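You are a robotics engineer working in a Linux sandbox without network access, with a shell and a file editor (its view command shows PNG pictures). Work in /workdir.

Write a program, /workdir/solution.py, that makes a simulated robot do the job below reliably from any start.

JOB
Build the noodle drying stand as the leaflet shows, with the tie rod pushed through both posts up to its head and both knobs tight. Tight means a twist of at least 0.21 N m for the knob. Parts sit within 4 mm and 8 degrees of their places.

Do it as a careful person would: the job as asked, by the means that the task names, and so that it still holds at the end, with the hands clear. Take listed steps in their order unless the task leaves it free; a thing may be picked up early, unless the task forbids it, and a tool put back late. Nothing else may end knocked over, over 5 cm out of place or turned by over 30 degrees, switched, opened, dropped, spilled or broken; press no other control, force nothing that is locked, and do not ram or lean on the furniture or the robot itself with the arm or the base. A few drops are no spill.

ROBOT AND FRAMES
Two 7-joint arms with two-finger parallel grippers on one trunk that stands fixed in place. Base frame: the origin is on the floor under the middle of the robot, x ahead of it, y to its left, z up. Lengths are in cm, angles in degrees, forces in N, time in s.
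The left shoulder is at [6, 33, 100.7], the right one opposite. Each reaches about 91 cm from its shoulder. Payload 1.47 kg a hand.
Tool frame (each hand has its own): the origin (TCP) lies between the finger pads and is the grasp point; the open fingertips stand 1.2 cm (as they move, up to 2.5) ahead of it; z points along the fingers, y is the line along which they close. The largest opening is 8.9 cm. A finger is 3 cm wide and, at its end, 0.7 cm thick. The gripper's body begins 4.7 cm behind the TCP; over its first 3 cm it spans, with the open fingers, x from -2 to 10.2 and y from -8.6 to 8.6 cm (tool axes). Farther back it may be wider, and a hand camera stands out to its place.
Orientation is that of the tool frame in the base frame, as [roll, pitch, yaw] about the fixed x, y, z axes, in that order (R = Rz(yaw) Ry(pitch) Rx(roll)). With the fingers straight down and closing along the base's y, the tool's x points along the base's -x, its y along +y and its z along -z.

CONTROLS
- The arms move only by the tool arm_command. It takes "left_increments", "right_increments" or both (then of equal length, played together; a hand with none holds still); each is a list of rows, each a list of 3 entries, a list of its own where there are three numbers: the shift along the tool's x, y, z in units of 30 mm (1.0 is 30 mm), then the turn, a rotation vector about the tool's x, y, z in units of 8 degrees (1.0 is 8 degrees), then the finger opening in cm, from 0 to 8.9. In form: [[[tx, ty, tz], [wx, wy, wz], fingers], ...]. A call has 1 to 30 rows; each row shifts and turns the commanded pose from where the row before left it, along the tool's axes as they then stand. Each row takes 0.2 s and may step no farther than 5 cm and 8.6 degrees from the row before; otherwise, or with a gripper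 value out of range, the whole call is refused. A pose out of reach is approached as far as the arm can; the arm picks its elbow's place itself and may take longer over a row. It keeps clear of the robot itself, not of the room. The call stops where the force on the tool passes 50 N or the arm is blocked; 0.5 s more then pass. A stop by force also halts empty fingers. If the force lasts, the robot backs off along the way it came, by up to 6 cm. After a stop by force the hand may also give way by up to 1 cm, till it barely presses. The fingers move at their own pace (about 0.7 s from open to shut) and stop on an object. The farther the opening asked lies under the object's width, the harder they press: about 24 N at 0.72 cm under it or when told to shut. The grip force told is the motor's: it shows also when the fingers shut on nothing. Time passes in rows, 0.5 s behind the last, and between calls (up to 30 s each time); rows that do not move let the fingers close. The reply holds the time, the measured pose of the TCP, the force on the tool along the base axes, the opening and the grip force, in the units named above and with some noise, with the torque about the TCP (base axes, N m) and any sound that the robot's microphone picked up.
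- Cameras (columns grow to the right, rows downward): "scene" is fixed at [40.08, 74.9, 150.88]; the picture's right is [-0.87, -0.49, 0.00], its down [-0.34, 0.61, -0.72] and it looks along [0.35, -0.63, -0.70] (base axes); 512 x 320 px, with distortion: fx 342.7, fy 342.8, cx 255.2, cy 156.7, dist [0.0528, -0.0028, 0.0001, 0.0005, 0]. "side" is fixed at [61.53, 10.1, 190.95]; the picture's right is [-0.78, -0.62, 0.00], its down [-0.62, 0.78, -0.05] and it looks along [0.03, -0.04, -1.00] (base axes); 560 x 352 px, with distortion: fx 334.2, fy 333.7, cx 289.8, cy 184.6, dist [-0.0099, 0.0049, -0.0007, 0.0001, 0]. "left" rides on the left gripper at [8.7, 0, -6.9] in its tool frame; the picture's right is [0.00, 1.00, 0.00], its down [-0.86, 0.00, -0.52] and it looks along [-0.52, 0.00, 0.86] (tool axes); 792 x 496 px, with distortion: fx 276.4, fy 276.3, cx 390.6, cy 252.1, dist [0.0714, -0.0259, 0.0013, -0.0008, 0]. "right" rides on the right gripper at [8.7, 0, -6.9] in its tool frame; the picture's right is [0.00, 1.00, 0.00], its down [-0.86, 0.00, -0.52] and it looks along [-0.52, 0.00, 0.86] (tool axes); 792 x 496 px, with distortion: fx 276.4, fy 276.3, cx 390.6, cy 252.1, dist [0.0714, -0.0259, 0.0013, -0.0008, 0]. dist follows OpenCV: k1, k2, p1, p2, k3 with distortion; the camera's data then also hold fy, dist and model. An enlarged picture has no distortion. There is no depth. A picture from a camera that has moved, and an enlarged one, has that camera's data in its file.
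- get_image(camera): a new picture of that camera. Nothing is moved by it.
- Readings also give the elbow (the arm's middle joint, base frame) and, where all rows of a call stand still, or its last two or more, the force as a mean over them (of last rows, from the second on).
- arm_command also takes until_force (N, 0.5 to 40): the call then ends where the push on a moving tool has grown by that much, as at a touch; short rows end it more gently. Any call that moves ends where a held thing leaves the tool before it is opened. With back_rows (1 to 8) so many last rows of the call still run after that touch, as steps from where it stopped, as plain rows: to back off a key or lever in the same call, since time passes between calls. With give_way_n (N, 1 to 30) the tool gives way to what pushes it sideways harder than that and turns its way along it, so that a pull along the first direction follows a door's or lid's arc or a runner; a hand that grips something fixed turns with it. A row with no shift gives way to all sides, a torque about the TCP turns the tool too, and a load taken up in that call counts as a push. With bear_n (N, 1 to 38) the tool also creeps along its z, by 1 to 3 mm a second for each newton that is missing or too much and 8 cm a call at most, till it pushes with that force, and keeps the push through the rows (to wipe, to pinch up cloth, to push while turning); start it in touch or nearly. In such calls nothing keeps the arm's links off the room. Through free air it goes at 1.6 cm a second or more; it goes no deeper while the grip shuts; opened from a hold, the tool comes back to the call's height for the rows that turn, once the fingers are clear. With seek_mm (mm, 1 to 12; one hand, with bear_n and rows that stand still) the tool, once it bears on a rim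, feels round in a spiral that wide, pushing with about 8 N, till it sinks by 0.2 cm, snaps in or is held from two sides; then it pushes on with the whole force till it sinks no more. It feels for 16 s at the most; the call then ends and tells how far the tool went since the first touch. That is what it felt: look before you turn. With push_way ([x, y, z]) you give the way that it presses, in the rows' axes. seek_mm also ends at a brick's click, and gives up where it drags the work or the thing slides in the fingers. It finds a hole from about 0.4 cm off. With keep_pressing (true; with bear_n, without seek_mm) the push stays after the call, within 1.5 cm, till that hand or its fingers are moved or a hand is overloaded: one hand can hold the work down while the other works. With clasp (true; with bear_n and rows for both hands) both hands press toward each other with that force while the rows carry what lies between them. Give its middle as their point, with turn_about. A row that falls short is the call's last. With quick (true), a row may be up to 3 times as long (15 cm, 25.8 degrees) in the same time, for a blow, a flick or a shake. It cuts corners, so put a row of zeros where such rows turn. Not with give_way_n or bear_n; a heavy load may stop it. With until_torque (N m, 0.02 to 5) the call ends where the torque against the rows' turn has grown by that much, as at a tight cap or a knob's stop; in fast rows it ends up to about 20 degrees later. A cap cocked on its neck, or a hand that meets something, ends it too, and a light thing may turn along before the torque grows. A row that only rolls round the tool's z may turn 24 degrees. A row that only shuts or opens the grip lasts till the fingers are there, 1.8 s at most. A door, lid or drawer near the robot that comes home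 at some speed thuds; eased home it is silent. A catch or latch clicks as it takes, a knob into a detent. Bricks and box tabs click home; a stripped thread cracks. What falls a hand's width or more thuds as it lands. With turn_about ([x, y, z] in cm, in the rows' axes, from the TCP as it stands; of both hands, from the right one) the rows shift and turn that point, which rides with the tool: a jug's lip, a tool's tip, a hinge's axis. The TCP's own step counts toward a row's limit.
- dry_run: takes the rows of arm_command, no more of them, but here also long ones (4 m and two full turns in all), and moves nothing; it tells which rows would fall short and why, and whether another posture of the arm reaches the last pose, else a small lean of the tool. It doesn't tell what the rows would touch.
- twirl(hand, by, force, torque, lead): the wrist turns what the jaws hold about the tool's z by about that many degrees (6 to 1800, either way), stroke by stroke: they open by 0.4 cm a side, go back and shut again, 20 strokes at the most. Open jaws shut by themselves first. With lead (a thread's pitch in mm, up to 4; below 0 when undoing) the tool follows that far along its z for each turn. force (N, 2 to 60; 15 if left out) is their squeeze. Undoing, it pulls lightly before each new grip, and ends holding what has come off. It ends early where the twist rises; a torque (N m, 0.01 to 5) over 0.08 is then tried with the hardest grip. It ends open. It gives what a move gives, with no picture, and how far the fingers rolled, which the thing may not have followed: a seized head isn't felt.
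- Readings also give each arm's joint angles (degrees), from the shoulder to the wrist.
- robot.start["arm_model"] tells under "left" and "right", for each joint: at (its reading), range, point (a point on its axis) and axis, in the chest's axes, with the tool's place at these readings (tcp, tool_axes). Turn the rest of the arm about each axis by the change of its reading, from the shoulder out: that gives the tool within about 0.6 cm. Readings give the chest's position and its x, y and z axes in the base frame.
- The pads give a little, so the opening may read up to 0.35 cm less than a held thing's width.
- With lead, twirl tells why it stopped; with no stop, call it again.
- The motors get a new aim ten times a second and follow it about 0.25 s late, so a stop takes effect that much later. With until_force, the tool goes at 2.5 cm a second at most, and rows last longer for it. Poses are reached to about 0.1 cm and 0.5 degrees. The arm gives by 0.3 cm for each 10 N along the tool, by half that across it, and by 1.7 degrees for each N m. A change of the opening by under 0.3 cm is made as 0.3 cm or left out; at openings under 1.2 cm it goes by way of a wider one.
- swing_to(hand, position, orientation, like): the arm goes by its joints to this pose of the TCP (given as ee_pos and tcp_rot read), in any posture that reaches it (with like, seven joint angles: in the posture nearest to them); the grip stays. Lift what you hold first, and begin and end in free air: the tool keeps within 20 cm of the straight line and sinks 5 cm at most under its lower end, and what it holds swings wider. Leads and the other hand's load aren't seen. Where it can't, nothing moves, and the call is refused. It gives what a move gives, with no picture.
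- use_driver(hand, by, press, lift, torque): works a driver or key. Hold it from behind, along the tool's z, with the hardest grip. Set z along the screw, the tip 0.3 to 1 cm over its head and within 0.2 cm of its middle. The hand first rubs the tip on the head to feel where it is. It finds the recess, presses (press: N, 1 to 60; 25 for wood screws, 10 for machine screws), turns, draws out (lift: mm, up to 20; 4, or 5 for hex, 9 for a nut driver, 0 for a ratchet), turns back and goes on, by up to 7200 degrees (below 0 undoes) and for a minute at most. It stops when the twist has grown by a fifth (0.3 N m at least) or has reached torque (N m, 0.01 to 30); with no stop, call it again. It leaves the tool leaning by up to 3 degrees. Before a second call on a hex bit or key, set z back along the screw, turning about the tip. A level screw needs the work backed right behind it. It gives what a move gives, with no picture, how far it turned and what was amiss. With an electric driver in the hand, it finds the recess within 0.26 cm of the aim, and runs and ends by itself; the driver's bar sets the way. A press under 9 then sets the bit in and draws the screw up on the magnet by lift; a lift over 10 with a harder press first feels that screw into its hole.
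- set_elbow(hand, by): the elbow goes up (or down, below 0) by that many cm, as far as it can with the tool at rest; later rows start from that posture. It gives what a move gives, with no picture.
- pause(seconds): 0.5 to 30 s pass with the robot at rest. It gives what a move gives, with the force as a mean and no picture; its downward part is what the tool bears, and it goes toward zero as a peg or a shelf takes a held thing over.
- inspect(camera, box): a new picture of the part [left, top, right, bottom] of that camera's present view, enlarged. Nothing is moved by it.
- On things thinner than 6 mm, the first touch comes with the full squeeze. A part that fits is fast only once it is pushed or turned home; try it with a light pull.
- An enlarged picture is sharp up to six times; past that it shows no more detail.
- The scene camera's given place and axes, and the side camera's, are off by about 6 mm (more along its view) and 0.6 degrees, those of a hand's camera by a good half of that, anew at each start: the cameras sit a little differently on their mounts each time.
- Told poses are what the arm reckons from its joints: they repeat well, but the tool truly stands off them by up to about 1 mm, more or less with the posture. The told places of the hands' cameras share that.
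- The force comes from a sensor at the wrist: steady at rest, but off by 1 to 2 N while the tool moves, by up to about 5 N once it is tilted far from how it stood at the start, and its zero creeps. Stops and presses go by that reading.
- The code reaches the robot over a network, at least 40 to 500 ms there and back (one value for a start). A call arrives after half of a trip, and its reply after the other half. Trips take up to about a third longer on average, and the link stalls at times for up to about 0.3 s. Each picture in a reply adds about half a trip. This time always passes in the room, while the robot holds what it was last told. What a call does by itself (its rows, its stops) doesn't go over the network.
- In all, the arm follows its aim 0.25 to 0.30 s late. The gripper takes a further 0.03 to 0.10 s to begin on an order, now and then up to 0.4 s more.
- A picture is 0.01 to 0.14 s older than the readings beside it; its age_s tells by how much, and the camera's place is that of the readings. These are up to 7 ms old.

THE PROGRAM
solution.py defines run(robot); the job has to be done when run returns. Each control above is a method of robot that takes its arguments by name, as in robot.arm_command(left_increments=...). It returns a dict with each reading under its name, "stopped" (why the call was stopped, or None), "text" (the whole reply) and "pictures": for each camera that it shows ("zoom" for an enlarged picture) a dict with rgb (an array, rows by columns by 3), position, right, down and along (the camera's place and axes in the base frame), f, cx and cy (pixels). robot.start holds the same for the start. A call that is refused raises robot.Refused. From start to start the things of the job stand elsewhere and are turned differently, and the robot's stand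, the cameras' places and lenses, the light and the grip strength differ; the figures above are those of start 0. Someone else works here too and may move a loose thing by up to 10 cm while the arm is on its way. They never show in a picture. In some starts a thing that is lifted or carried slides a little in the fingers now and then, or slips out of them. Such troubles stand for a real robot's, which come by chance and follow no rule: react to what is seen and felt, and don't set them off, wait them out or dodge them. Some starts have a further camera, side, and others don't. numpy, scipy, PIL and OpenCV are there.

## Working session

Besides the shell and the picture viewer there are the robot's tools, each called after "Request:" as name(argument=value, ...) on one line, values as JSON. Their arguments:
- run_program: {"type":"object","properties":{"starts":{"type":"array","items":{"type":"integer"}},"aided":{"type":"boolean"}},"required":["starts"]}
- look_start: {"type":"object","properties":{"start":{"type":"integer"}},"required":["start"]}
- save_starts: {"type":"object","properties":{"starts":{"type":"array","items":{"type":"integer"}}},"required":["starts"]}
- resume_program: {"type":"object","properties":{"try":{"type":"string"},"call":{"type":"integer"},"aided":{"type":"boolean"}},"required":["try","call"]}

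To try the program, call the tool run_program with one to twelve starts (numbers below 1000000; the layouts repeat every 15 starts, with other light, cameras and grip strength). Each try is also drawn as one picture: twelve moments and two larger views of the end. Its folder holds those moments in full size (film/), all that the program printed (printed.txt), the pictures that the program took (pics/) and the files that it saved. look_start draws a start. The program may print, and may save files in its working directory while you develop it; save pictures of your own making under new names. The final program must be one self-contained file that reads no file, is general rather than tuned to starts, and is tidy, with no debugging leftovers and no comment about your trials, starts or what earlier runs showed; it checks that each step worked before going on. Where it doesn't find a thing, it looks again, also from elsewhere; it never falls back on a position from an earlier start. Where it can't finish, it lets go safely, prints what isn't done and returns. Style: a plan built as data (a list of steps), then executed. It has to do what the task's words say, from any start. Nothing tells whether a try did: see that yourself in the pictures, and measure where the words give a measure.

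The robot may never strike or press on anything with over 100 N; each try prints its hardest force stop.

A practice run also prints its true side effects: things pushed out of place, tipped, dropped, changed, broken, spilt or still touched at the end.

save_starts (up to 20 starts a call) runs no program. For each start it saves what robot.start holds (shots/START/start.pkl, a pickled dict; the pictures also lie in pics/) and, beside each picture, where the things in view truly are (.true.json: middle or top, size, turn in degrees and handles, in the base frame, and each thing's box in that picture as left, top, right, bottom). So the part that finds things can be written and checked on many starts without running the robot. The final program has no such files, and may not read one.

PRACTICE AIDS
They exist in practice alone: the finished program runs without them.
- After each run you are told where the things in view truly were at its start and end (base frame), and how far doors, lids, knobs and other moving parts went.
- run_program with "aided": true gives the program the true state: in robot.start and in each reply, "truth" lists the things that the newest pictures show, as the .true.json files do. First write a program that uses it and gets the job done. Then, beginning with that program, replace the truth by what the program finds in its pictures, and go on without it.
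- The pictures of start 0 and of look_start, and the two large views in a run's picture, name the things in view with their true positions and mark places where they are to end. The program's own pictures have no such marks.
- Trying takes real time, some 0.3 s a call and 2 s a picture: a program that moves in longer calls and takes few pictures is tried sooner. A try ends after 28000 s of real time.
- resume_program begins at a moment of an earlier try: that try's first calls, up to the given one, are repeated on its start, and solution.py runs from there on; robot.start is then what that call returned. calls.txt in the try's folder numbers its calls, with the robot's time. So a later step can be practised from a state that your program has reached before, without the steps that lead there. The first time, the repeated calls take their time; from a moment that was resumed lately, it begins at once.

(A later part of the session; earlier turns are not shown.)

```bash
cd /workdir && cat src/50_job.py
```

```text
# ---------------------------------------------------------------- the workplace

TABLE_GUESS, FREE_AIR = 74.0, 34.0
KIT = {"pan": 1, "knob": 2, "bar": 2, "post": 2, "rod": 6, "tie rod": 1}       # the most distinct first
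ENDS = (1, -1)      # of the board: left and right


def home(hand):
    return pose([42, hand.sign * 38, 110], facing(0, 20))


class Workplace:
    """The robot, and what is known of the board, the parts built onto it and those still loose."""

    def __init__(self, robot):
        self.rig = Rig(robot)
        self.left, self.right = self.rig.hands
        self.table, self.board, self.built, self.loose = TABLE_GUESS, None, {}, []
        self.setbacks = 0

    def other(self, hand):
        return self.left if hand is self.right else self.right

    def hand_at(self, end):
        return self.left if end > 0 else self.right

    def hands_from(self, end):
        return [self.hand_at(end), self.hand_at(-end)]

    @property
    def stand(self):
        return ([self.board] if self.board else []) + list(self.built.values())

    @property
    def scene(self):
        return self.stand + self.loose + [hand.load for hand in self.rig.hands if hand.load]

    def on_board(self, x, y, z):
        return self.board.T @ pose([x, y, z])

    # -- getting about

    def free(self, hand, T, margin, gap=None, ignore=(), floor=None, other_at=None, room=2.5, far=AREA[1, 0]):
        """Whether the hand can stand at the pose with what it holds, keep the margin from the parts,
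        and leave that much room to the other hand."""
        if not hand.arm.reaches(T):
            return False
        movers = [(gripper(round(gap or max(hand.gap, hand.opening), 1)), T), (CAMERA, T)]
        if hand.load and hand.load not in ignore:
            movers.append((hand.load.shape, T @ hand.load.T))
        other = self.other(hand)
        others = [(part.shape, part.T, margin) for part in self.stand + self.loose if part not in ignore]
        for there in other_at or [other.T]:
            others += [(gripper(round(other.gap, 1)), there, room), (CAMERA, there, room)]
        for shape, here in movers:
            P = apply(here, shape.points)
            if P[:, 2].min() < self.table + (margin if floor is None else floor) or P[:, 0].max() > far:
                return False
            if any(touch(shape, here, *thing) for thing in others):
                return False
        return True

    def route(self, hand, goal, room):
        """The poses of the shortest clear way to the goal: straight there, or else aside, up, across, down and back.
        What is held stays over the table, and short of the leaflet unless it lay that far."""
        ends, outward, load, far = (hand.T, goal), hand.sign * Y, hand.load, AREA[1, 0]
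        if load:
            middle = load.T @ KINDS[load.name].spine[:, 3]
            edge = min(ends[0][0] @ middle, ends[1][0] @ middle, AREA[0, 0] + 6) - 1
            far = max(far, apply(hand.T @ load.T, load.shape.points)[:, 0].max() + 0.5)

        def clear(a, b):
            """The margins shrink toward the way's ends, which may lie in tight places."""
            for T in steps_between(a, b):
                away = min(np.linalg.norm((T - end)[:3, 3]) + apart(T, end) / 5 for end in ends)
                margin, floor = min(0.2 + away / 6, 0.4 * room), min(0.2 + away / 2, 1.2 * room)
                if load and T[0] @ middle < edge or not self.free(hand, T, margin, floor=floor, room=room, far=far):
                    return False
            return True

        sidesteps = [[0 * X] + [size * way for size in (6, 12) for way in (Y, -Y, X, -X, -T[:3, 2], outward - X / 2)]
                     for T in ends]
        heights = np.arange(min(T[2, 3] for T in ends), self.table + 42, 4.0)

        @functools.cache
        def corner(end, sidestep, level):
            T = shifted(ends[end], sidesteps[end][sidestep])
            return shifted(T, max(heights[level] - T[2, 3], 0) * Z) if level >= 0 else T

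        @functools.cache
        def reached(end, sidestep, level):
            return clear(ends[end], corner(end, sidestep, -1)) if level < 0 else reached(end, sidestep, level - 1) \
                and clear(corner(end, sidestep, level - 1), corner(end, sidestep, level))

        def poses(out, back, level):
            return [corner(0, out, -1), corner(0, out, level), corner(1, back, level), corner(1, back, -1), goal]

        def length(way):
            return np.linalg.norm(np.diff([T[:3, 3] for T in [hand.T] + poses(*way)], axis=0), axis=1).sum()

        if clear(*ends):
            return [goal]
        for out, back, level in sorted(np.ndindex(len(sidesteps[0]), len(sidesteps[1]), len(heights)), key=length):
            if reached(0, out, level) and reached(1, back, level) and clear(*poses(out, back, level)[1:3]):
                return poses(out, back, level)

    def move(self, hand, goal):
        """Goes by a clear way. A wide turn is made by way of the plain pose, lest the wrist be wound up."""
        poses = apart(hand.T, goal) < 130 and self.route(hand, goal, 2.5)
        if not poses and apart(hand.T, goal) > 60:
            plain = pose(hand.T[:3, 3], facing(heading(hand.T[:3, 3] - hand.arm.shoulder), 30))
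            hand.go(*self.route(hand, self.overhead(hand, plain), 2.5) or [hand.T])
            poses = self.route(hand, goal, 2.5)
        poses = poses or self.route(hand, goal, 1.0) or self.route(hand, goal, 0.5)
        if not poses:
            raise Trouble(f"the {hand.side} hand has no clear way to {goal[:3, 3].round(1)}")
        hand.go(*np.repeat(poses, 2, axis=0)[:-1])      # with a halt at each corner

    def overhead(self, hand, T):
        """The pose raised into free air, and drawn back as far as the arm's reach asks."""
        T = shifted(T, max(self.table + FREE_AIR - T[2, 3], 0) * Z)
        for _ in range(15):
            if not hand.arm.reaches(T, 3):
                T = shifted(T, 2 * unit((hand.arm.shoulder - T[:3, 3]) * [1, 1, 0]))
        return T

    def travel(self, hand, goal):
        """Takes an empty hand to the pose through the free air, where the arm regains its plain posture."""
        if hand.miss(goal) < 3 and apart(hand.T, goal) < 10:
            return self.move(hand, goal)
        if hand.T[2, 3] < self.table + FREE_AIR - 1 and hand.T[0, 3] > AREA[0, 0] - 4:
            self.move(hand, self.overhead(hand, hand.T))
        hand.swing(self.overhead(hand, goal), goal)
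        if hand.miss(goal) > 0.5:
            self.move(hand, goal)

    def withdraw(self, *hands):
        """Takes the hands out of the way, the higher one first."""
        for hand in sorted(hands or self.rig.hands, key=lambda hand: -hand.T[2, 3]):
            if hand.miss(home(hand)) > 1:
                self.travel(hand, home(hand))

    def back_off(self, hand):
        """Eases an empty hand out of a tight place, by feel and the freest way."""
        if not self.free(hand, hand.T, 0.6):
            ways = [6 * unit(way) for way in (Z - hand.T[:3, 2], -hand.T[:3, 2], Z, -X)]
            way = max(ways, key=lambda way: sum(self.free(hand, shifted(hand.T, share * way), share / 2 - 0.1)
                                                for share in np.linspace(0.1, 1, 8)))
            hand.feel(shifted(hand.T, way), 8, 0.5)

    def watch(self, hand, point, azimuth, elevation, other_at=None, nearest=22):
        """Sets an empty hand where its camera sees the point from about that way."""
        ways = itertools.product((0, 6, 12), (0, 10, 20, 35), hand.sign * np.array([0, 20, -15, 35, -30, 50]))
        for farther, rise, turn in sorted(ways, key=lambda way: np.abs(way).max() > 20):
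            R = facing(azimuth + turn + 180, 106 - elevation - rise)
            eye = point + (nearest + farther) * rot(Z, azimuth + turn) @ rot(Y, -elevation - rise) @ X
            T = pose(eye - R @ EYE, R)
            if hand.miss(T) < 2 and apart(hand.T, T) < 5:
                return
            if self.free(hand, T, 2.0, floor=4, other_at=other_at) and hand.arm.posture(self.overhead(hand, T), T)[1]:
                return self.travel(hand, T)
        raise Trouble(f"there is no room for the {hand.side} hand to watch from")

    # -- looking

    def survey(self):
        """Finds the board, calibrates both hand cameras on it, and finds the loose parts."""
        self.board = None
        self.withdraw()
        wide, close = [], []
        for hand in self.rig.hands:
            wide += self.look_over(hand)
            if self.board is None:
                self.find_board(wide)
            close.append(wide[-1])
            for offset, R in (([-7, hand.sign * 5, 15], facing(-hand.sign * 80)),
                              ([5, hand.sign * 3, 12], facing(0, 44)),
                              ([-4, hand.sign * 13, 13], facing(hand.sign * 85))):
                hand.go(pose(self.board.T[:3, 3] + offset, R))
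                close.append(self.rig.look(hand))
            self.withdraw(hand)
        self.calibrate(close)
        self.take_stock(wide)

    def look_over(self, hand):
        """Pictures of that hand's half of the table; later on also a slanting one, from elsewhere at each setback."""
        lookouts, views = [(63, 33, 28), (63, 8, 28)], []
        if self.setbacks or self.built:
            lookouts.insert(0, (48, (22, 8, 40)[self.setbacks % 3], 55))
        for x, y, lean in lookouts:
            self.travel(hand, pose([x, hand.sign * y, self.table + FREE_AIR], facing(0, lean)))
            views.append(self.rig.look(hand))
        return views

    def find_board(self, views):
        """Finds the board roughly, by its colour and outline."""
        found = patches(KINDS["board"], views, self.table, [], 1)
        if not found:
            raise Trouble("the board is not in sight")
        T = found[0][1] @ KINDS["board"].rests(0)[0]
        self.board = Part("board", BOARD, T if T[0, 0] > 0 else T @ pose(R=rot(Z, 180)))

    def calibrate(self, views):
        """Finds how the cameras sit, and their colour casts, from four pictures of the bare board by each;
        the first of them is a wide one."""
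        unknowns = {self.board: doubt(1, [0, 0, 3]), **{view.mount: doubt([0.3, 0.3, 0.6], 0.4) for view in views}}
        pairs = [(view, self.board) for view in views]
        fit(pairs[::4], unknowns, [], (16, 12, 8, 4))
        fit(pairs, unknowns, [], (32, 24, 24, 18, 12, 8, 6, 4, 4))
        share, _ = fit(pairs, {**unknowns, **{view: doubt(0.03, 0.035) for view in views}}, [], (4, 2.5, 2))
        if share < 0.84:
            raise Trouble("the pictures of the board do not agree")
        self.table = self.board.T[2, 3] - BOARD_THICK
        top = apply(self.board.T, [[x, y, 0] for x in (-4, 0, 4) for y in range(-8, 9, 2)])
        for view in views[2::4]:
            view.mount.cast = np.median(view.sample(view.warmth, view.project(top)[None])) - WOOD_WARMTH
            view.mount.margin = 0.15
        note("cal", share, [(untwist(h.mount.T), h.mount.cast) for h in self.rig.hands], untwist(self.board.T))

    def still_there(self, part, views):
        before = part.T
        share, count = best_fit(part, [before], resting_doubt(part), views, self.scene)
        note("stock", part, share, count, views, self.scene)
        if part.key:
            part.T = before
        return share > 0.65 and count >= 30

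    def take_stock(self, views):
        """Checks that the loose parts lie where they were last seen, and searches for all others."""
        for part in list(self.loose):
            if not self.still_there(part, views):
                self.loose.remove(part)
        for name, number in KIT.items():
            missing = number - sum(part.name == name for part in self.scene)
            if missing > 0:
                self.loose += find(KINDS[name], views, self.table, self.scene, missing)
        note("loose", [(part.name, part.T[:3, 3].round(1).tolist()) for part in self.loose])

    def follow_stand(self, views, reach=2.0):
        """Measures the board anew, as the first view shows it, and moves along what is built on it."""
        before, pairs = self.board.T.copy(), [(view, self.board) for view in views]
        unknowns = {self.board: doubt([0.3, 0.3, 0.05], [0, 0, 0.5])}

        def guesses():
            yield before
            self.set_stand(before)
            motions = nudges(before, (reach, reach, 0), (0, 0, 2 * reach), max(0.4, reach / 14))
            yield from likeliest(self.board, motions, views, self.scene)

        results, others = [], {view: doubt(0.1, 0.12) for view in views[1:]}
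        for guess in guesses():
            self.set_stand(guess)
            start = self.board.T
            for view in views:
                view.T = np.eye(4)
            fit(pairs, unknowns, self.scene, (6, 4, 2.5))
            share, count = fit(pairs, {**unknowns, **others}, self.scene, (4, 2.5, 2))
            note("board", share, count, untwist(inv(before) @ self.board.T))
            results.append((share * (count > 60), self.board.T, [view.T for view in views]))
            self.board.T = start
            if results[-1][0] > 0.8:
                break
        share, found, corrections = max(results, key=lambda result: result[0])
        self.set_stand(found if share > 0.62 else before)
        if share <= 0.62:
            raise Trouble("the board is no longer where it was")
        for view, correction in zip(views, corrections):
            view.T = correction

    def set_stand(self, T):
        motion = T @ inv(self.board.T)
        for part in self.stand:
            part.T = motion @ part.T

    def measure(self, part, views, doubt_at, motions=None, good=0.85, least=0.55):
        """Fits a part to the views; unless that is good, also from where the likeliest of the motions take it.
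        Returns the share of its edges that match."""
        before = part.T
        share, count = best_fit(part, [before], doubt_at, views, self.scene)
        if share < good and motions:
            first, part.T = part.T, before
            guesses = [first] + likeliest(part, motions, views, self.scene)
            share, count = best_fit(part, guesses, doubt_at, views, self.scene)
        note("measure", part, share, count, views, self.scene, untwist(inv(before) @ part.T))
        if share < least or count < 30:
            part.T = before
            raise Trouble(f"the {part.name} is not seen where it should be")
        return share
```

```bash
cd /workdir && cat src/55_handling.py
```

```text
# ---------------------------------------------------------------- handling parts

# How far a part that was just let go may be from its seat, along the board's axes.
SLACK = {"pan": (0.35, 0.35, 0.3), "post": (0.3, 0.3, 0.4), "bar": (1.4, 1.4, 0.3), "rod": (0.7, 0.33, 0.6)}


def pinch(point, yaw, lean, gap, floor):
    """The tool's pose with the lowest corner of its fingertips over the point, at the height floor."""
    R = facing(yaw, lean)
    corner = R @ [-np.clip(lean / 10, -1.5, 1.5), 0, fingertip(gap)]
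    drop = fingertip(gap) * np.cos(np.radians(lean)) + 1.5 * abs(np.sin(np.radians(lean)))
    return pose([point[0] - corner[0], point[1] - corner[1], floor + drop], R)


def astride(part, stations, leans, rolls=(0,), depths=(0.72, 0.4)):
    """Grasps of a long part from above, as tool poses with the part's width between the fingers.

    stations are distances from the part's middle. The fingers lean along the part, roll about a round one,
    and reach that deep past its axis.
    """
    kind = KINDS[part.name]
    spine = part.T @ kind.spine
    if part.shape.rod:
        spine = spine @ pose(R=rot(X, heading([spine[2, 2], -spine[2, 1]])))
    else:
        upward = {roll: (spine[:3, :3] @ rot(X, roll))[2, 2] for roll in range(0, 360, 90)}
        rolls = [roll for roll in upward if upward[roll] > max(upward.values()) - 0.4]
    for station, roll, lean, way, depth in itertools.product(stations, rolls, leans, (0, 180), depths):
        width = kind.breadth(roll)
        yield spine @ pose(station * X, rot(X, roll)) @ pinch([0, 0], way, lean, width, -depth), width


def way_out(T, slant=0):
    """The direction in which open fingers can leave a part: nearest to straight up, or slanting back by that angle."""
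    return rot(T[:3, 1], slant) @ unit(Z - T[2, 1] * T[:3, 1] - 0.01 * T[:3, 2])


def turns(axis, step):
    return [pose(R=rot(axis, angle)) for angle in range(0, 360, step)]


class Transfer:
    """How a part is to be handled: by which hand, with the tool at which pose in the part's frame,
    and to which pose on the board."""

    def __init__(self, hand, part, grasp, seat, width, play, slant=0):
        self.hand, self.part, self.grasp, self.seat = hand, part, grasp, seat
        self.width, self.opening, self.slant = width, width + 2 * play, slant


class Job(Workplace):
    """Picks parts up, brings them to their places, lets them go and checks them."""

    def __init__(self, robot):
        super().__init__(robot)
        self.done, self.failed_grasps = set(), []

    # -- taking

    def transfers(self, hands, parts, grasps, seats, prefer, play):
        """The ways of handling one of the parts that are clear both where it lies and at one of the seats.

        grasps(part) gives tool poses and widths; seats are poses on the board that are all alike; prefer(hand) is
        the tool's best orientation there. The fingers open by play on each side, or by less where room is scarce.
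        A knob may lie under a bar, so the fingers may come at it slantwise.
        """
        for play, part, hand in itertools.product((play, 0.2), parts, hands):
            for (T, width), slant in itertools.product(grasps(part), (0, 40, 60) if part.name == "knob" else (0,)):
                if any(np.linalg.norm((T - F)[:3, 3]) < 2 and abs(T[:3, 1] @ F[:3, 1]) > 0.97
                       for F in self.failed_grasps):
                    continue
                alone = dict(gap=width + 2 * play, ignore=[part], other_at=[home(self.other(hand))])
                hover = shifted(T, 4 * way_out(T, slant))
                if not (all(self.free(hand, step, 0.1, **alone) for step in steps_between(hover, T))
                        and self.free(hand, hover, 0.6, **alone)):
                    continue
                grasp = inv(part.T) @ T
                for seat in sorted(seats, key=lambda seat: apart(self.board.T @ seat @ grasp, prefer(hand)))[:6]:
                    there = self.board.T @ seat @ grasp
                    if hand.arm.reaches(shifted(there, 4 * Z)) and self.free(hand, there, 0.1, **alone):
                        yield Transfer(hand, part, grasp, seat, width, play, slant)

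    def plan(self, name, hands, side, grasps, seats, *wishes):
        """The best transfer of a loose part of that name. If there is none, a part is first laid out better."""
        def rank(part):
            """First those that may lie on others or in the way, then the one farthest to that side."""
            distance = np.linalg.norm((self.board.T @ seats[0] - part.T)[:3, 3])
            return (0, distance) if part.askew else (1, -side * part.T[1, 3])

        for attempt in range(2):
            parts = sorted((part for part in self.loose if part.name == name), key=rank)
            if not parts:
                raise Trouble(f"no loose {name} is in sight")
            hands = sorted(hands, key=lambda hand: -hand.sign * parts[0].T[1, 3])
            for transfer in self.transfers(hands, parts, grasps, seats, *wishes):
                return transfer
            if not attempt:
                self.lay_out(name, hands, grasps, seats, *wishes)
        raise Trouble(f"no grasp of the {name} is clear")

    def lay_out(self, name, hands, grasps, *wishes):
        """Moves a part to a bare place on the table from which the wishes can be met; a bar may be stood on end."""
        kind, views = KINDS[name], self.take_another_look()
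        room = CELL * distance_transform_edt(np.pad(colour_map(views, "bare", self.table, 0, [])[0] > 0.5, 1))
        rests = kind.rests(0)[:4] + [pose(BAR_LONG / 2 * Z, rot(Y, way)) for way in (90, -90) if name == "bar"]
        spins = turns(Z, 10 if name in ("knob", "rod", "tie rod") else 360)
        stations = sorted(np.linspace(2.5 - kind.length / 2, kind.length / 2 - 2.5, 11), key=abs)
        spots = sorted(itertools.product((58, 66, 74), range(-56, 57, 4)),
                       key=lambda spot: np.hypot(2 * (spot[0] - 65), spot[1] - 40 * hands[0].sign))

        def seats(part, spot):
            lying, found = part.T, []
            for turn, rest in itertools.product(turns(Z, 90), rests):
                part.T = pose([*spot, self.table]) @ turn @ rest
                cells = ((apply(part.T, part.shape.points)[:, :2] - AREA[0]) / CELL + 1).astype(int)
                bare = room[tuple(cells.clip(0, np.subtract(room.shape, 1)).T)].min() > 2
                if bare and any(self.transfers(hands, [part], grasps, *wishes)):
                    found += [inv(self.board.T) @ shifted(part.T, 0.2 * Z) @ spin for spin in spins]
            part.T = lying
            return found

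        def any_grasps(part):
            if name in ("pan", "knob"):
                return grasps(part)
            return astride(part, stations, (45, 20, 0, 60), (0, 30, -30))

        for part in [part for part in self.loose if part.name == name]:
            for places in itertools.islice(filter(None, (seats(part, spot) for spot in spots)), 20):
                for transfer in self.transfers(self.hands_from(part.T[1, 3]), [part], any_grasps, places,
                                               lambda hand: facing(0, 45), 0.5):
                    return self.set_down(transfer)

    def set_down(self, transfer):
        hand, part, place = transfer.hand, transfer.part, self.board.T @ transfer.seat
        self.pick(transfer)
        self.move(hand, shifted(place, 3 * Z) @ inv(part.T))
        hand.feel(shifted(place, -0.8 * Z) @ inv(part.T), 2)
        self.let_go(transfer, None)
        self.withdraw(hand)

    def post_watcher(self, transfer, point, azimuth, elevation, nearest=22):
        """Sets the free hand where it sees that point on the board and is not in the other's way."""
        there = self.board.T @ transfer.seat @ transfer.grasp
        busy = [transfer.part.T @ transfer.grasp, there, shifted(there, 7 * Z)]
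        self.watch(self.other(transfer.hand), apply(self.board.T, point), azimuth, elevation, busy, nearest)

    def pick(self, transfer):
        """Takes up a loose part, which is measured on the way in: from beside it and from above."""
        hand, part = transfer.hand, transfer.part
        hand.opening = transfer.opening
        goal = part.T @ transfer.grasp
        outward, out = hand.sign * goal[:3, 1] * np.sign(goal[1, 1]), way_out(goal, transfer.slant)
        lookouts = [shifted(goal, up * Z - back * X + aside * outward)
                    for up in (8, 5) for back in (0, 3, 6, 9) for aside in (8, -8)]
        self.travel(hand, next((T for T in lookouts if self.free(hand, T, 1.0)), shifted(goal, 4 * out)))
        views = [self.rig.look(hand)]
        self.measure(part, views, resting_doubt(part), slides(part, 10.5), good=0.93)
        self.move(hand, shifted(part.T @ transfer.grasp, 4 * out))
        views.append(self.rig.look(hand))
        self.measure(part, views, resting_doubt(part))
        if spots_seen(part, views, self.scene) < -0.3:
            best_fit(part, KINDS[part.name].twins(part.T), resting_doubt(part), views, self.scene)
            raise Trouble(f"the {part.name} lies another way round than it seemed")
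        self.close_on(transfer, out)
        hand.go(shifted(hand.T, 4 * rot(goal[:3, 1], transfer.slant) @ Z), step=2)

    def close_on(self, transfer, out):
        """Brings the open fingers round the part, against that direction, and shuts them."""
        hand, part, goal = transfer.hand, transfer.part, transfer.part.T @ transfer.grasp
        hand.go(shifted(goal, 2.5 * out))
        self.failed_grasps.append(goal)
        if hand.feel(goal, 5, 0.5) and (hand.T - goal)[:3, 3] @ out > 0.25:
            raise Trouble(f"the fingers met something on their way to the {part.name}")
        hand.grip(0)
        if abs(hand.gap - transfer.width) > 0.4 or hand.gap < 0.1:
            raise Trouble(f"the fingers did not close on the {part.name}")
        self.failed_grasps.pop()
        self.forget(part)
        missed = untwist(inv(hand.T) @ goal) * [1, 0, 1, 0, 1, 0]       # the pads centre the part and align it
        part.T, part.hand, part.gap = twist(missed) @ inv(transfer.grasp), hand, hand.gap
        hand.load, hand.trail = part, [hand.command]

    def forget(self, part):
        self.loose = [other for other in self.loose if other is not part]
        self.built = {key: other for key, other in self.built.items() if other is not part}

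    # -- measuring

    def look(self, hand, ends=()):
        """Pictures from the working hand and the other; the board and its posts at these ends are measured."""
        views = [self.rig.look(h) for h in (hand, self.other(hand))]
        self.follow_stand(views)
        for end in ends:
            (self.measure_bar if ("bar", end) in self.built else self.measure_post)(end, views)
        return views

    def measure_post(self, end, views):
        """Measures how a post leans in its socket."""
        post = self.built["post", end]
        post.T = self.on_board(0, end * SOCKET_Y, -SOCKET_DEPTH)
        self.measure(post, views, lambda T: doubt([0.04, 0.04, 0.03], [1.5, 1.5, 0.5]),
                     nudges(post.T, turns=(3, 3, 0), step=0.3), 0.7)
        note("post on board", untwist(inv(self.board.T) @ post.T))

    def measure_bar(self, end, views):
        """Measures a bar on its post, and with it the post's lean and the knob's place."""
        bar, upright = self.built["bar", end], self.on_board(0, end * SOCKET_Y, -SOCKET_DEPTH)
        before, foot = bar.T, upright[:3, 3]
        self.measure(bar, views, lambda T: doubt(0.3, [1, 1, 3]), nudges(upright, turns=(4, 4, 4), step=0.3),
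                     good=0.73, least=0.48)
        self.built["post", end].T = about(foot, turn_onto(Z, bar.T[:3, 3] - foot)) @ upright
        if ("knob", end) in self.built:
            self.built["knob", end].T = shifted(self.built["knob", end].T, (bar.T - before)[:3, 3])
        note("bar on board", untwist(inv(self.board.T) @ bar.T))

    def measure_load(self, hand, views, droop=0.7):
        """Measures how the held part sits in the fingers; it may have slid or turned between the pads."""
        pads = pose(1.5 * Z)
        self.measure(hand.load, views, lambda T: doubt([0.5, 0.1, 0.5], [droop, 3, droop], inv(T) @ pads),
                     nudges(pads, (1.2, 0, 1.2), (0, 21, 0)))

    # -- placing

    def aim(self, hand, target, ends=(), **options):
        """Brings the held part to the pose target(), by what the cameras show of it and of the stand."""
        for _ in range(3):
            hand.go(target() @ inv(hand.load.T))
            self.measure_load(hand, self.look(hand, ends), **options)
            goal = target() @ inv(hand.load.T)
            note("aim error", untwist(inv(target()) @ hand.T @ hand.load.T))
            if hand.miss(goal) < 0.4 and apart(hand.T, goal) < 2:
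                break
        hand.go(goal)

    def lower(self, hand, above, hover, force, ends=(), prepare=lambda: None, within=0.3, **options):
        """Feels the held part down into its place; if it lands on a rim, it is lifted and aimed anew.

        above(height) is the part's pose that far over its place. prepare() is called before each try.
        """
        for nudge in 0.12 * np.array([0 * X, 0 * X, X, -X, Y, -Y]):
            prepare()
            self.aim(hand, lambda: shifted(above(hover), nudge), ends, **options)
            hand.feel(shifted(above(-0.5), nudge) @ inv(hand.load.T), force)
            height = (hand.T @ hand.load.T - above(0))[2, 3]
            note("lowered to", height, untwist(inv(above(0)) @ hand.T @ hand.load.T))
            if height < within:
                return
            hand.go(shifted(hand.T, max(hover + 0.3 - height, 0.3) * Z))
        raise Trouble(f"the {hand.load.name} does not go into its place")

    def unload(self, hand):
        """From now on the held part counts as built, if it has a place in the stand, or else as loose."""
        part = hand.load
        part.T, part.hand, part.askew, hand.load = hand.T @ part.T, None, True, None
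        if part.key:
            self.built[part.key] = part
        else:
            self.loose.append(part)

    def let_go(self, transfer, key, away=None):
        """Opens the fingers and draws them off the part: by that shift, or else upward."""
        hand, part = transfer.hand, transfer.part
        part.key, part.seat = key, transfer.seat
        self.unload(hand)
        hand.grip(transfer.opening)
        hand.go(shifted(hand.T, 4 * way_out(hand.T) if away is None else away), step=2)

    def confirm(self, part, views, slack=None):
        """Checks that a part that was let go sits in its place; returns its offset along the board's axes."""
        self.measure(part, views, lambda T: doubt(0.3, 2), slides(part, 1.6), good=0.73)
        found, slack = inv(self.board.T) @ part.T, slack or SLACK[part.name]
        offset = (found - part.seat)[:3, 3]
        if part.name == "rod" and (np.abs(offset) < slack)[::2].all():
            part.T = self.board.T @ shifted(part.seat, offset[1] * Y)      # its notches give its line best
            shift = end_shift(part, views, self.scene, 1.0)
            part.T, offset[1] = part.T @ pose(shift * Z), offset[1] + shift * part.seat[1, 2]
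        note(part.name, "lies", offset, apart(found, part.seat))
        if (np.abs(offset) > slack).any() or apart(found, part.seat) > 6:
            raise Trouble(f"the {part.name} is off its place by {offset.round(2)} cm")
        return offset

    # -- when something goes wrong

    def put_back(self, hand):
        """Takes a held part back along the way it came; failing that, it is lowered straight down."""
        taken = hand.trail[0]
        try:
            hand.go(hand.command, *[T for T in hand.trail[::-1] if np.linalg.norm(T[:3, 3] - taken[:3, 3]) > 2.5])
        except Trouble:
            taken = shifted(hand.T, (taken - hand.T)[2, 3] * Z) if hand.trail else hand.T
        hand.feel(taken, 5)

    def clear_away(self):
        """Sets down what is held, opens the fingers and takes the hands home; one that steadies the work last."""
        for hand in sorted((self.right, self.left), key=lambda hand: 1 if hand.load else 0 if hand.opening else 2):
            if hand.load and hand.trail and not hand.load.key:
                with contextlib.suppress(Trouble):
                    self.put_back(hand)
            if hand.load:
                self.unload(hand)
            if hand.opening < hand.gap - 0.05:
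                hand.grip(hand.gap + 0.8)
            with contextlib.suppress(Trouble):
                self.back_off(hand)
                self.withdraw(hand)
        self.withdraw()

    def take_another_look(self):
        """Measures the stand and the loose parts anew, and checks the rods and any part that was just let go."""
        views = []
        self.withdraw()
        for hand in self.rig.hands:
            views += self.look_over(hand)
            self.withdraw(hand)
        self.follow_stand([views[len(views) // 2 - 1], views[-1]], 10)
        for key, part in list(self.built.items()):
            if part.name == "rod" or key not in self.done and part.name in SLACK:
                try:
                    self.confirm(part, views)
                    self.done.add(key)
                except Trouble:
                    self.unbuild(part)
                    self.loose.append(part)
        note("views", self.board, views, self.scene)
        self.take_stock(views)
        for part in list(self.built.values())[-1:]:
            if part.name not in SLACK and not self.still_there(part, views):
                for fallen in find(KINDS[part.name], views, self.table, self.scene, 1):
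                    self.unbuild(part)
                    self.loose.append(fallen)
        return views

    def unbuild(self, part):
        self.forget(part)
        self.done.discard(part.key)
        part.key = None


def note(*things):
    pass
```

```bash
cd /workdir && cat src/60_steps.py
```

```text
# ---------------------------------------------------------------- pan, posts and bars

def wall_grasps(pan):
    """Grasps of the pan by an end wall, the outer one first."""
    grasps = [pan.T @ turn @ pinch([-1.5, end * (PAN_Y - PAN_WALL)], 0, lean, 0.2, 0.6)
              for lean in (40, 45, 50, 30) for turn in turns(Z, 180) for end in ENDS]
    return [(T, 0.25) for T in sorted(grasps, key=lambda T: (T[1, 3] - pan.T[1, 3]) * pan.T[1, 3] < 0)]


def set_pan(job):
    """The pan is taken by one end wall and set between the cleats."""
    transfer = job.plan("pan", job.rig.hands, 1, wall_grasps, turns(Z, 180), lambda hand: facing(0, 40), 0.6)
    hand, pan = transfer.hand, transfer.part
    job.post_watcher(transfer, [0, -hand.sign * 8, 2], -hand.sign * 150, 70)
    job.pick(transfer)

    def above(height):
        return job.board.T @ transfer.seat @ pose(height * Z)

    job.move(hand, above(3) @ inv(pan.T))
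    job.lower(hand, above, 1.4, 4, droop=2)
    job.let_go(transfer, "pan")
    job.confirm(pan, job.look(hand))
    job.withdraw()


def stand_post(job, end):
    """A post is taken near its middle, turned upright and put into its socket."""
    seats = [pose([0, end * SOCKET_Y, -SOCKET_DEPTH]) @ turn for turn in turns(Z, 180)]
    transfer = job.plan("post", job.rig.hands, 1, lambda post: astride(post, (2.7, 5.2, 0.2, 7), (0, 10, -15, 20)),
                        seats, lambda hand: facing(0, 90), 0.55)
    hand, post = transfer.hand, transfer.part
    job.post_watcher(transfer, [0, end * SOCKET_Y, 3], -hand.sign * (100 if end != hand.sign else 130), 35)
    job.pick(transfer)

    def above(height):
        return job.board.T @ transfer.seat @ pose(height * Z)

    job.move(hand, above(SOCKET_DEPTH + 3) @ inv(post.T))
    job.lower(hand, above, SOCKET_DEPTH + 0.8, 8)
    job.let_go(transfer, ("post", end), -6 * hand.T[:3, 2])
    job.confirm(post, job.look(hand))
    job.withdraw()


def fit_bar(job, end):
    """A notched bar is taken at its middle, lowered over the post's stud, and draws the post upright."""
    def grasps(bar):
        """From its notched side."""
        return [(T, width) for T, width in astride(bar, (0, -2.5, 2.5), (45, 50, 35, 20))
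                if T[:3, 2] @ bar.T[:3, 2] < -0.5]

    seats = [pose([0, end * SOCKET_Y, SHOULDER_Z - SOCKET_DEPTH]) @ turn for turn in turns(Z, 180)]
    transfer = job.plan("bar", job.rig.hands, 1, grasps, seats, lambda hand: facing(0, 45), 0.55)
    hand, bar, post = transfer.hand, transfer.part, job.built["post", end]
    job.post_watcher(transfer, transfer.seat[:3, 3], -hand.sign * 135, 0)
    job.pick(transfer)

    def above(height):
        return pose(apply(post.T, (SHOULDER_Z + height) * Z), (job.board.T @ transfer.seat)[:3, :3])

    def sight_post():
        """From beside it, since the bar hides the post's top."""
        job.move(hand, shifted(above(5), 6 * hand.sign * Y - 4 * X) @ inv(bar.T))
        job.measure_load(hand, job.look(hand, [end]))
        hand.go(above(5) @ inv(bar.T))

    job.lower(hand, above, 3.8, 5, prepare=sight_post)
    hand.go(shifted(hand.T, (job.board.T @ transfer.seat - hand.T @ bar.T)[:3, 3] * [1, 1, 0]))
    job.let_go(transfer, ("bar", end))
    job.confirm(bar, job.look(hand, [end]))
    job.withdraw()


# ---------------------------------------------------------------- the tie rod

HOLE_HEIGHT, SPAN = HOLE_Z - SOCKET_DEPTH, 2 * SOCKET_Y
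FAR_CORNER, NEAR_CORNER = (4.8, 13.5, -75, 50), (-5.8, -11.5, -25, 68)     # x and y on the board, yaw and lean


def hole_in(post, face):
    """The middle of the cross hole on the post's left (1) or right (-1) face."""
    return apply(post.T, [0, face * np.sign(post.T[1, 1]) * POST_HALF, HOLE_Z])


def tie_rod_at(job, like, depth, dip=0.0, slew=0.0):
    """The tie rod's pose, rolled like the given one, with its tip that deep behind the right post's outer face;
    it dips and slews by these angles."""
    start = hole_in(job.built["post", -1], -1)
    way = unit(hole_in(job.built["post", 1], -1) - start)
    level = pose(start + (depth - TIE_LONG) * way, turn_onto(like[:3, 2], way) @ like[:3, :3])
    return about(start + POST_HALF * way, rot(Z, slew) @ rot(np.cross(Z, way), dip)) @ level


def depth_of(job, T):
    return (inv(tie_rod_at(job, T, 0)) @ T)[2, 3]


def hold_board(job, x, y, yaw, lean):
    """The left hand's fingertips press the board down at that spot, so that it cannot slide."""
    hand, spot = job.left, apply(job.board.T, [x, y, 0])
    T = pinch(spot, yaw, lean, 0, spot[2])
    hand.grip(0)
    job.travel(hand, shifted(T, 1.2 * Z))
    if not hand.feel(shifted(T, -0.5 * Z), 3):
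        raise Trouble("the fingers missed the board")
    hand.play(hand.still(3), bear_n=20, keep_pressing=True, push_way=(-hand.T[2, :3]).tolist())


def twist_tie_rod(hand, goal):
    """Slides the held tie rod to that pose while rolling it to and fro, which keeps it from binding in the posts
    as they lean with its drag. Tells whether it got there without being forced."""
    tool, stride = inv(hand.load.T), 0.35
    for _ in range(int(2 * hand.miss(goal @ tool) / stride) + 2):
        start = hand.command @ hand.load.T
        share = stride / max(abs((inv(goal) @ start)[2, 3]), stride)
        hand.play(hand.rows([between(start, goal, share * i / 4) @ pose(R=rot(Z, roll)) @ tool
                             for i, roll in enumerate((8, 0, -8, 0), 1)], 1, 8.5))
        if np.linalg.norm(hand.push()) > 11:
            return False
        if share == 1:
            return True
    return False


def push_tie_rod(job, depth, dip):
    """Slides the held tie rod straight in; if it binds, it is eased back and twisted on."""
    hand = job.right
    goal = tie_rod_at(job, hand.T @ hand.load.T, depth, dip)
    if hand.feel(goal @ inv(hand.load.T), 8, 0.3):
        note("bound at", depth_of(job, hand.T @ hand.load.T))
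        hand.go(shifted(hand.T, -0.8 * goal[:3, 2]), step=0.5)
        if not twist_tie_rod(hand, goal):
            raise Trouble("the tie rod does not slide in")


def enter_tie_rod(job):
    """The tie rod is pushed half way through the right post, which then holds it."""
    def grasps(tie):
        """Near its point of balance, the fingers leaning toward the tip, and not so deep as to catch its holder."""
        return [(T, width) for T, width in astride(tie, [10.5 - TIE_LONG / 2], (50, 45, 35), (0, 20, -20), (0.85, 0.45))
                if T[:3, 2] @ tie.T[:3, 2] > 0]

    seats = [pose([0, -SOCKET_Y - POST_HALF - 20, HOLE_HEIGHT], rot(X, -90)) @ turn for turn in turns(Z, 10)]
    transfer = job.plan("tie rod", [job.right], 1, grasps, seats, lambda hand: rot(Y, -15) @ facing(90, 50), 0.6)
    hand, tie = transfer.hand, transfer.part
    job.post_watcher(transfer, [0, -SOCKET_Y - 3, HOLE_HEIGHT], 170, 20)
    job.pick(transfer)

    def entered(depth):
        return tie_rod_at(job, job.board.T @ transfer.seat, depth)

    job.move(hand, entered(-3) @ inv(tie.T))
    job.aim(hand, lambda: entered(-0.8), [-1])
    hand.tare()
    hold_board(job, *FAR_CORNER)
    for depth, dip in ((1.5, 0), (4, 1.5), (13, 1.5), (15.7, 0.5)):
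        push_tie_rod(job, depth, dip)
    hand.go(entered(15.3) @ inv(tie.T), within=0.15)
    job.let_go(transfer, "tie rod", 4 * Z - 2 * Y)


def is_threaded(job):
    """Measures how the tie rod hangs in the right post, and tells whether it passes through the left one too."""
    tie, pivot = job.built["tie rod"], job.on_board(0, -SOCKET_Y, HOLE_HEIGHT)[:3, 3]
    views, depth = job.look(job.right), depth_of(job, tie.T)

    def hanging(T):
        return doubt([0.15, 0.2, 0.1], 3, inv(T) @ pose(pivot))

    hangs = [tie_rod_at(job, tie.T, depth, dip, slew)
             for dip in (0, -7, 7.3, 8.1) for slew in sorted(range(-5, 6), key=abs)]
    best_fit(tie, hangs, hanging, views, job.scene)
    share = job.measure(tie, views, hanging, least=0.45)
    hole = apply(inv(tie.T), hole_in(job.built["post", 1], -1))
    note("tie", untwist(inv(tie_rod_at(job, tie.T, 0)) @ tie.T), "hole", hole)
    return share > 0.7 and np.hypot(*hole[:2]) < 0.8 and hole[2] < TIE_LONG - 0.5


def line_up_tie_rod(job):
    """Sets the held tie rod level, draws it back if its tip is near the left post, and points it at that post."""
    hand, tie = job.right, job.right.load
    held, pivot = hand.T @ tie.T, job.on_board(0, -SOCKET_Y, HOLE_HEIGHT)[:3, 3]
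    level = about(pivot, turn_onto(held[:3, 2], held[:3, 2] * [1, 1, 0])) @ held
    depth, clear = depth_of(job, level), SPAN - 3.5
    if depth > clear:
        hand.go(level @ inv(tie.T), step=0.5, turn=2)
        for goal in (level @ pose(min(SPAN - 1 - depth, 0) * Z), tie_rod_at(job, level, clear, -1)):
            if not twist_tie_rod(hand, goal):
                raise Trouble("the tie rod does not slide back")
    hand.go(tie_rod_at(job, level, min(depth, clear), 1) @ inv(tie.T), step=0.5, turn=2)


def pass_left_post(job):
    """Leads the held tie rod through the left post. The drag in the right post bends the arm aside,
    so the tip is measured on its way, and swung about that post onto the hole's axis at each step."""
    hand, tie = job.right, job.right.load
    for nudge in 0.04 * Z + 0.15 * np.array([0 * X, -X, Z, X, 0 * X, -Z]):
        line_up_tie_rod(job)
        push_tie_rod(job, SPAN - 1.5, 1)
        for share in (0.4, 0.5, 1):
            job.measure_load(hand, job.look(hand, [1]))
            tip, pivot = apply(hand.T @ tie.T, [TIE_LONG * Z, 5 * Z])
            hole, way = hole_in(job.built["post", 1], -1) + nudge, unit(tip - pivot)
            note("tip off", (tip - hole) @ job.board.T[:3, :3])
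            hand.command = hand.T
            ahead = shifted(hand.T @ tie.T, share * ((hole - tip) @ way - 0.25) * way)
            aimed = about(pivot, turn_onto(way, hole - pivot)) @ ahead
            twist_tie_rod(hand, aimed)
        twist_tie_rod(hand, aimed @ pose(2.7 * Z))
        beside = np.linalg.norm(np.cross(hand.push(), way)) > 3.5
        note("tip depth", depth_of(job, hand.T @ tie.T) - SPAN, hand.push())
        if depth_of(job, hand.T @ tie.T) > SPAN + 1.4 and not beside:
            return
    raise Trouble("the tie rod does not find the left post's hole")


def thread_tie_rod(job):
    """The tie rod is taken anew between the posts and led through the left post."""
    hand, tie = job.right, job.built["tie rod"]
    if job.left.miss(home(job.left)) < 1:
        hold_board(job, *FAR_CORNER)
    way, point = tie.T[:3, 2], apply(tie.T, (TIE_LONG - max(7.8, depth_of(job, tie.T) - 18)) * Z)
    T = about(point, rot(way, -58)) @ pinch(point, heading(way), 12, 1.2, point[2] - 1.2)
    transfer = Transfer(hand, tie, inv(tie.T) @ T, None, 2 * TIE_RADIUS, 0.8)
    hand.opening = transfer.opening
    back = unit(-T[:3, 2] + way * (way @ T[:3, 2]))
    job.travel(hand, shifted(T, 6 * back))
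    if not is_threaded(job):
        hand.tare()
        job.close_on(transfer, back)
        pass_left_post(job)
        hand.go(shifted(hand.command, -0.3 * job.board.T[:3, 1]), within=0.15)
        job.let_go(transfer, "tie rod", 6 * back)
        if not is_threaded(job):
            raise Trouble("the tie rod has missed the left post")
    job.left.go(shifted(job.left.T, 3 * Z))


def head_gap(job, views):
    """Measures how far the tie rod's head stands off the right post."""
    job.measure_post(-1, views)
    tie = job.built["tie rod"]
    tie.T, tie.shape = tie_rod_at(job, tie.T, TIE_LONG), HEAD
    try:
        outward = [pose(-gap * tie.T[:3, 2]) for gap in np.arange(0, 4, 0.3)]
        job.measure(tie, views, lambda T: doubt([0.1, 0.1, 0.5], 0.5), outward, good=0.7)
    finally:
        tie.T, tie.shape = tie_rod_at(job, tie.T, depth_of(job, tie.T)), TIE
    note("head gap", TIE_LONG - depth_of(job, tie.T))
    return TIE_LONG - depth_of(job, tie.T)


def seat_tie_rod(job):
    """If the tie rod's head stands off its post, the right hand presses it home while the left one holds the board."""
    left, right = job.left, job.right

    def pressing(gap):
        """The upper edge of the shut fingertips on the head, when that stands off the upright post by the gap."""
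        middle = job.on_board(0, -SOCKET_Y - POST_HALF - HEAD_LONG - gap, HOLE_HEIGHT + 0.2)
        return middle @ pose(R=facing(90, 65)) @ pose([-1.5, 0, -fingertip(0)])

    def measured_gap():
        job.watch(left, job.on_board(0, -SOCKET_Y - POST_HALF, HOLE_HEIGHT)[:3, 3], 180, 25, nearest=18)
        return head_gap(job, job.look(left))

    right.opening = 0.0
    job.travel(right, pressing(6))
    gap = measured_gap()
    for force, tolerance in ((12, 0.22), (16, 0.27), (22, 0.33)):
        if gap < tolerance:
            break
        job.done.discard("upright")
        hold_board(job, *NEAR_CORNER)
        right.go(pressing(gap + 1.3))
        right.feel(pressing(-3), force, 0.15)
        right.go(pressing(6), step=1)
        left.go(shifted(left.T, 1.5 * Z))
        gap = measured_gap()
    if gap > 0.4:
        raise Trouble("the tie rod is not in up to its head")
    job.withdraw()
```

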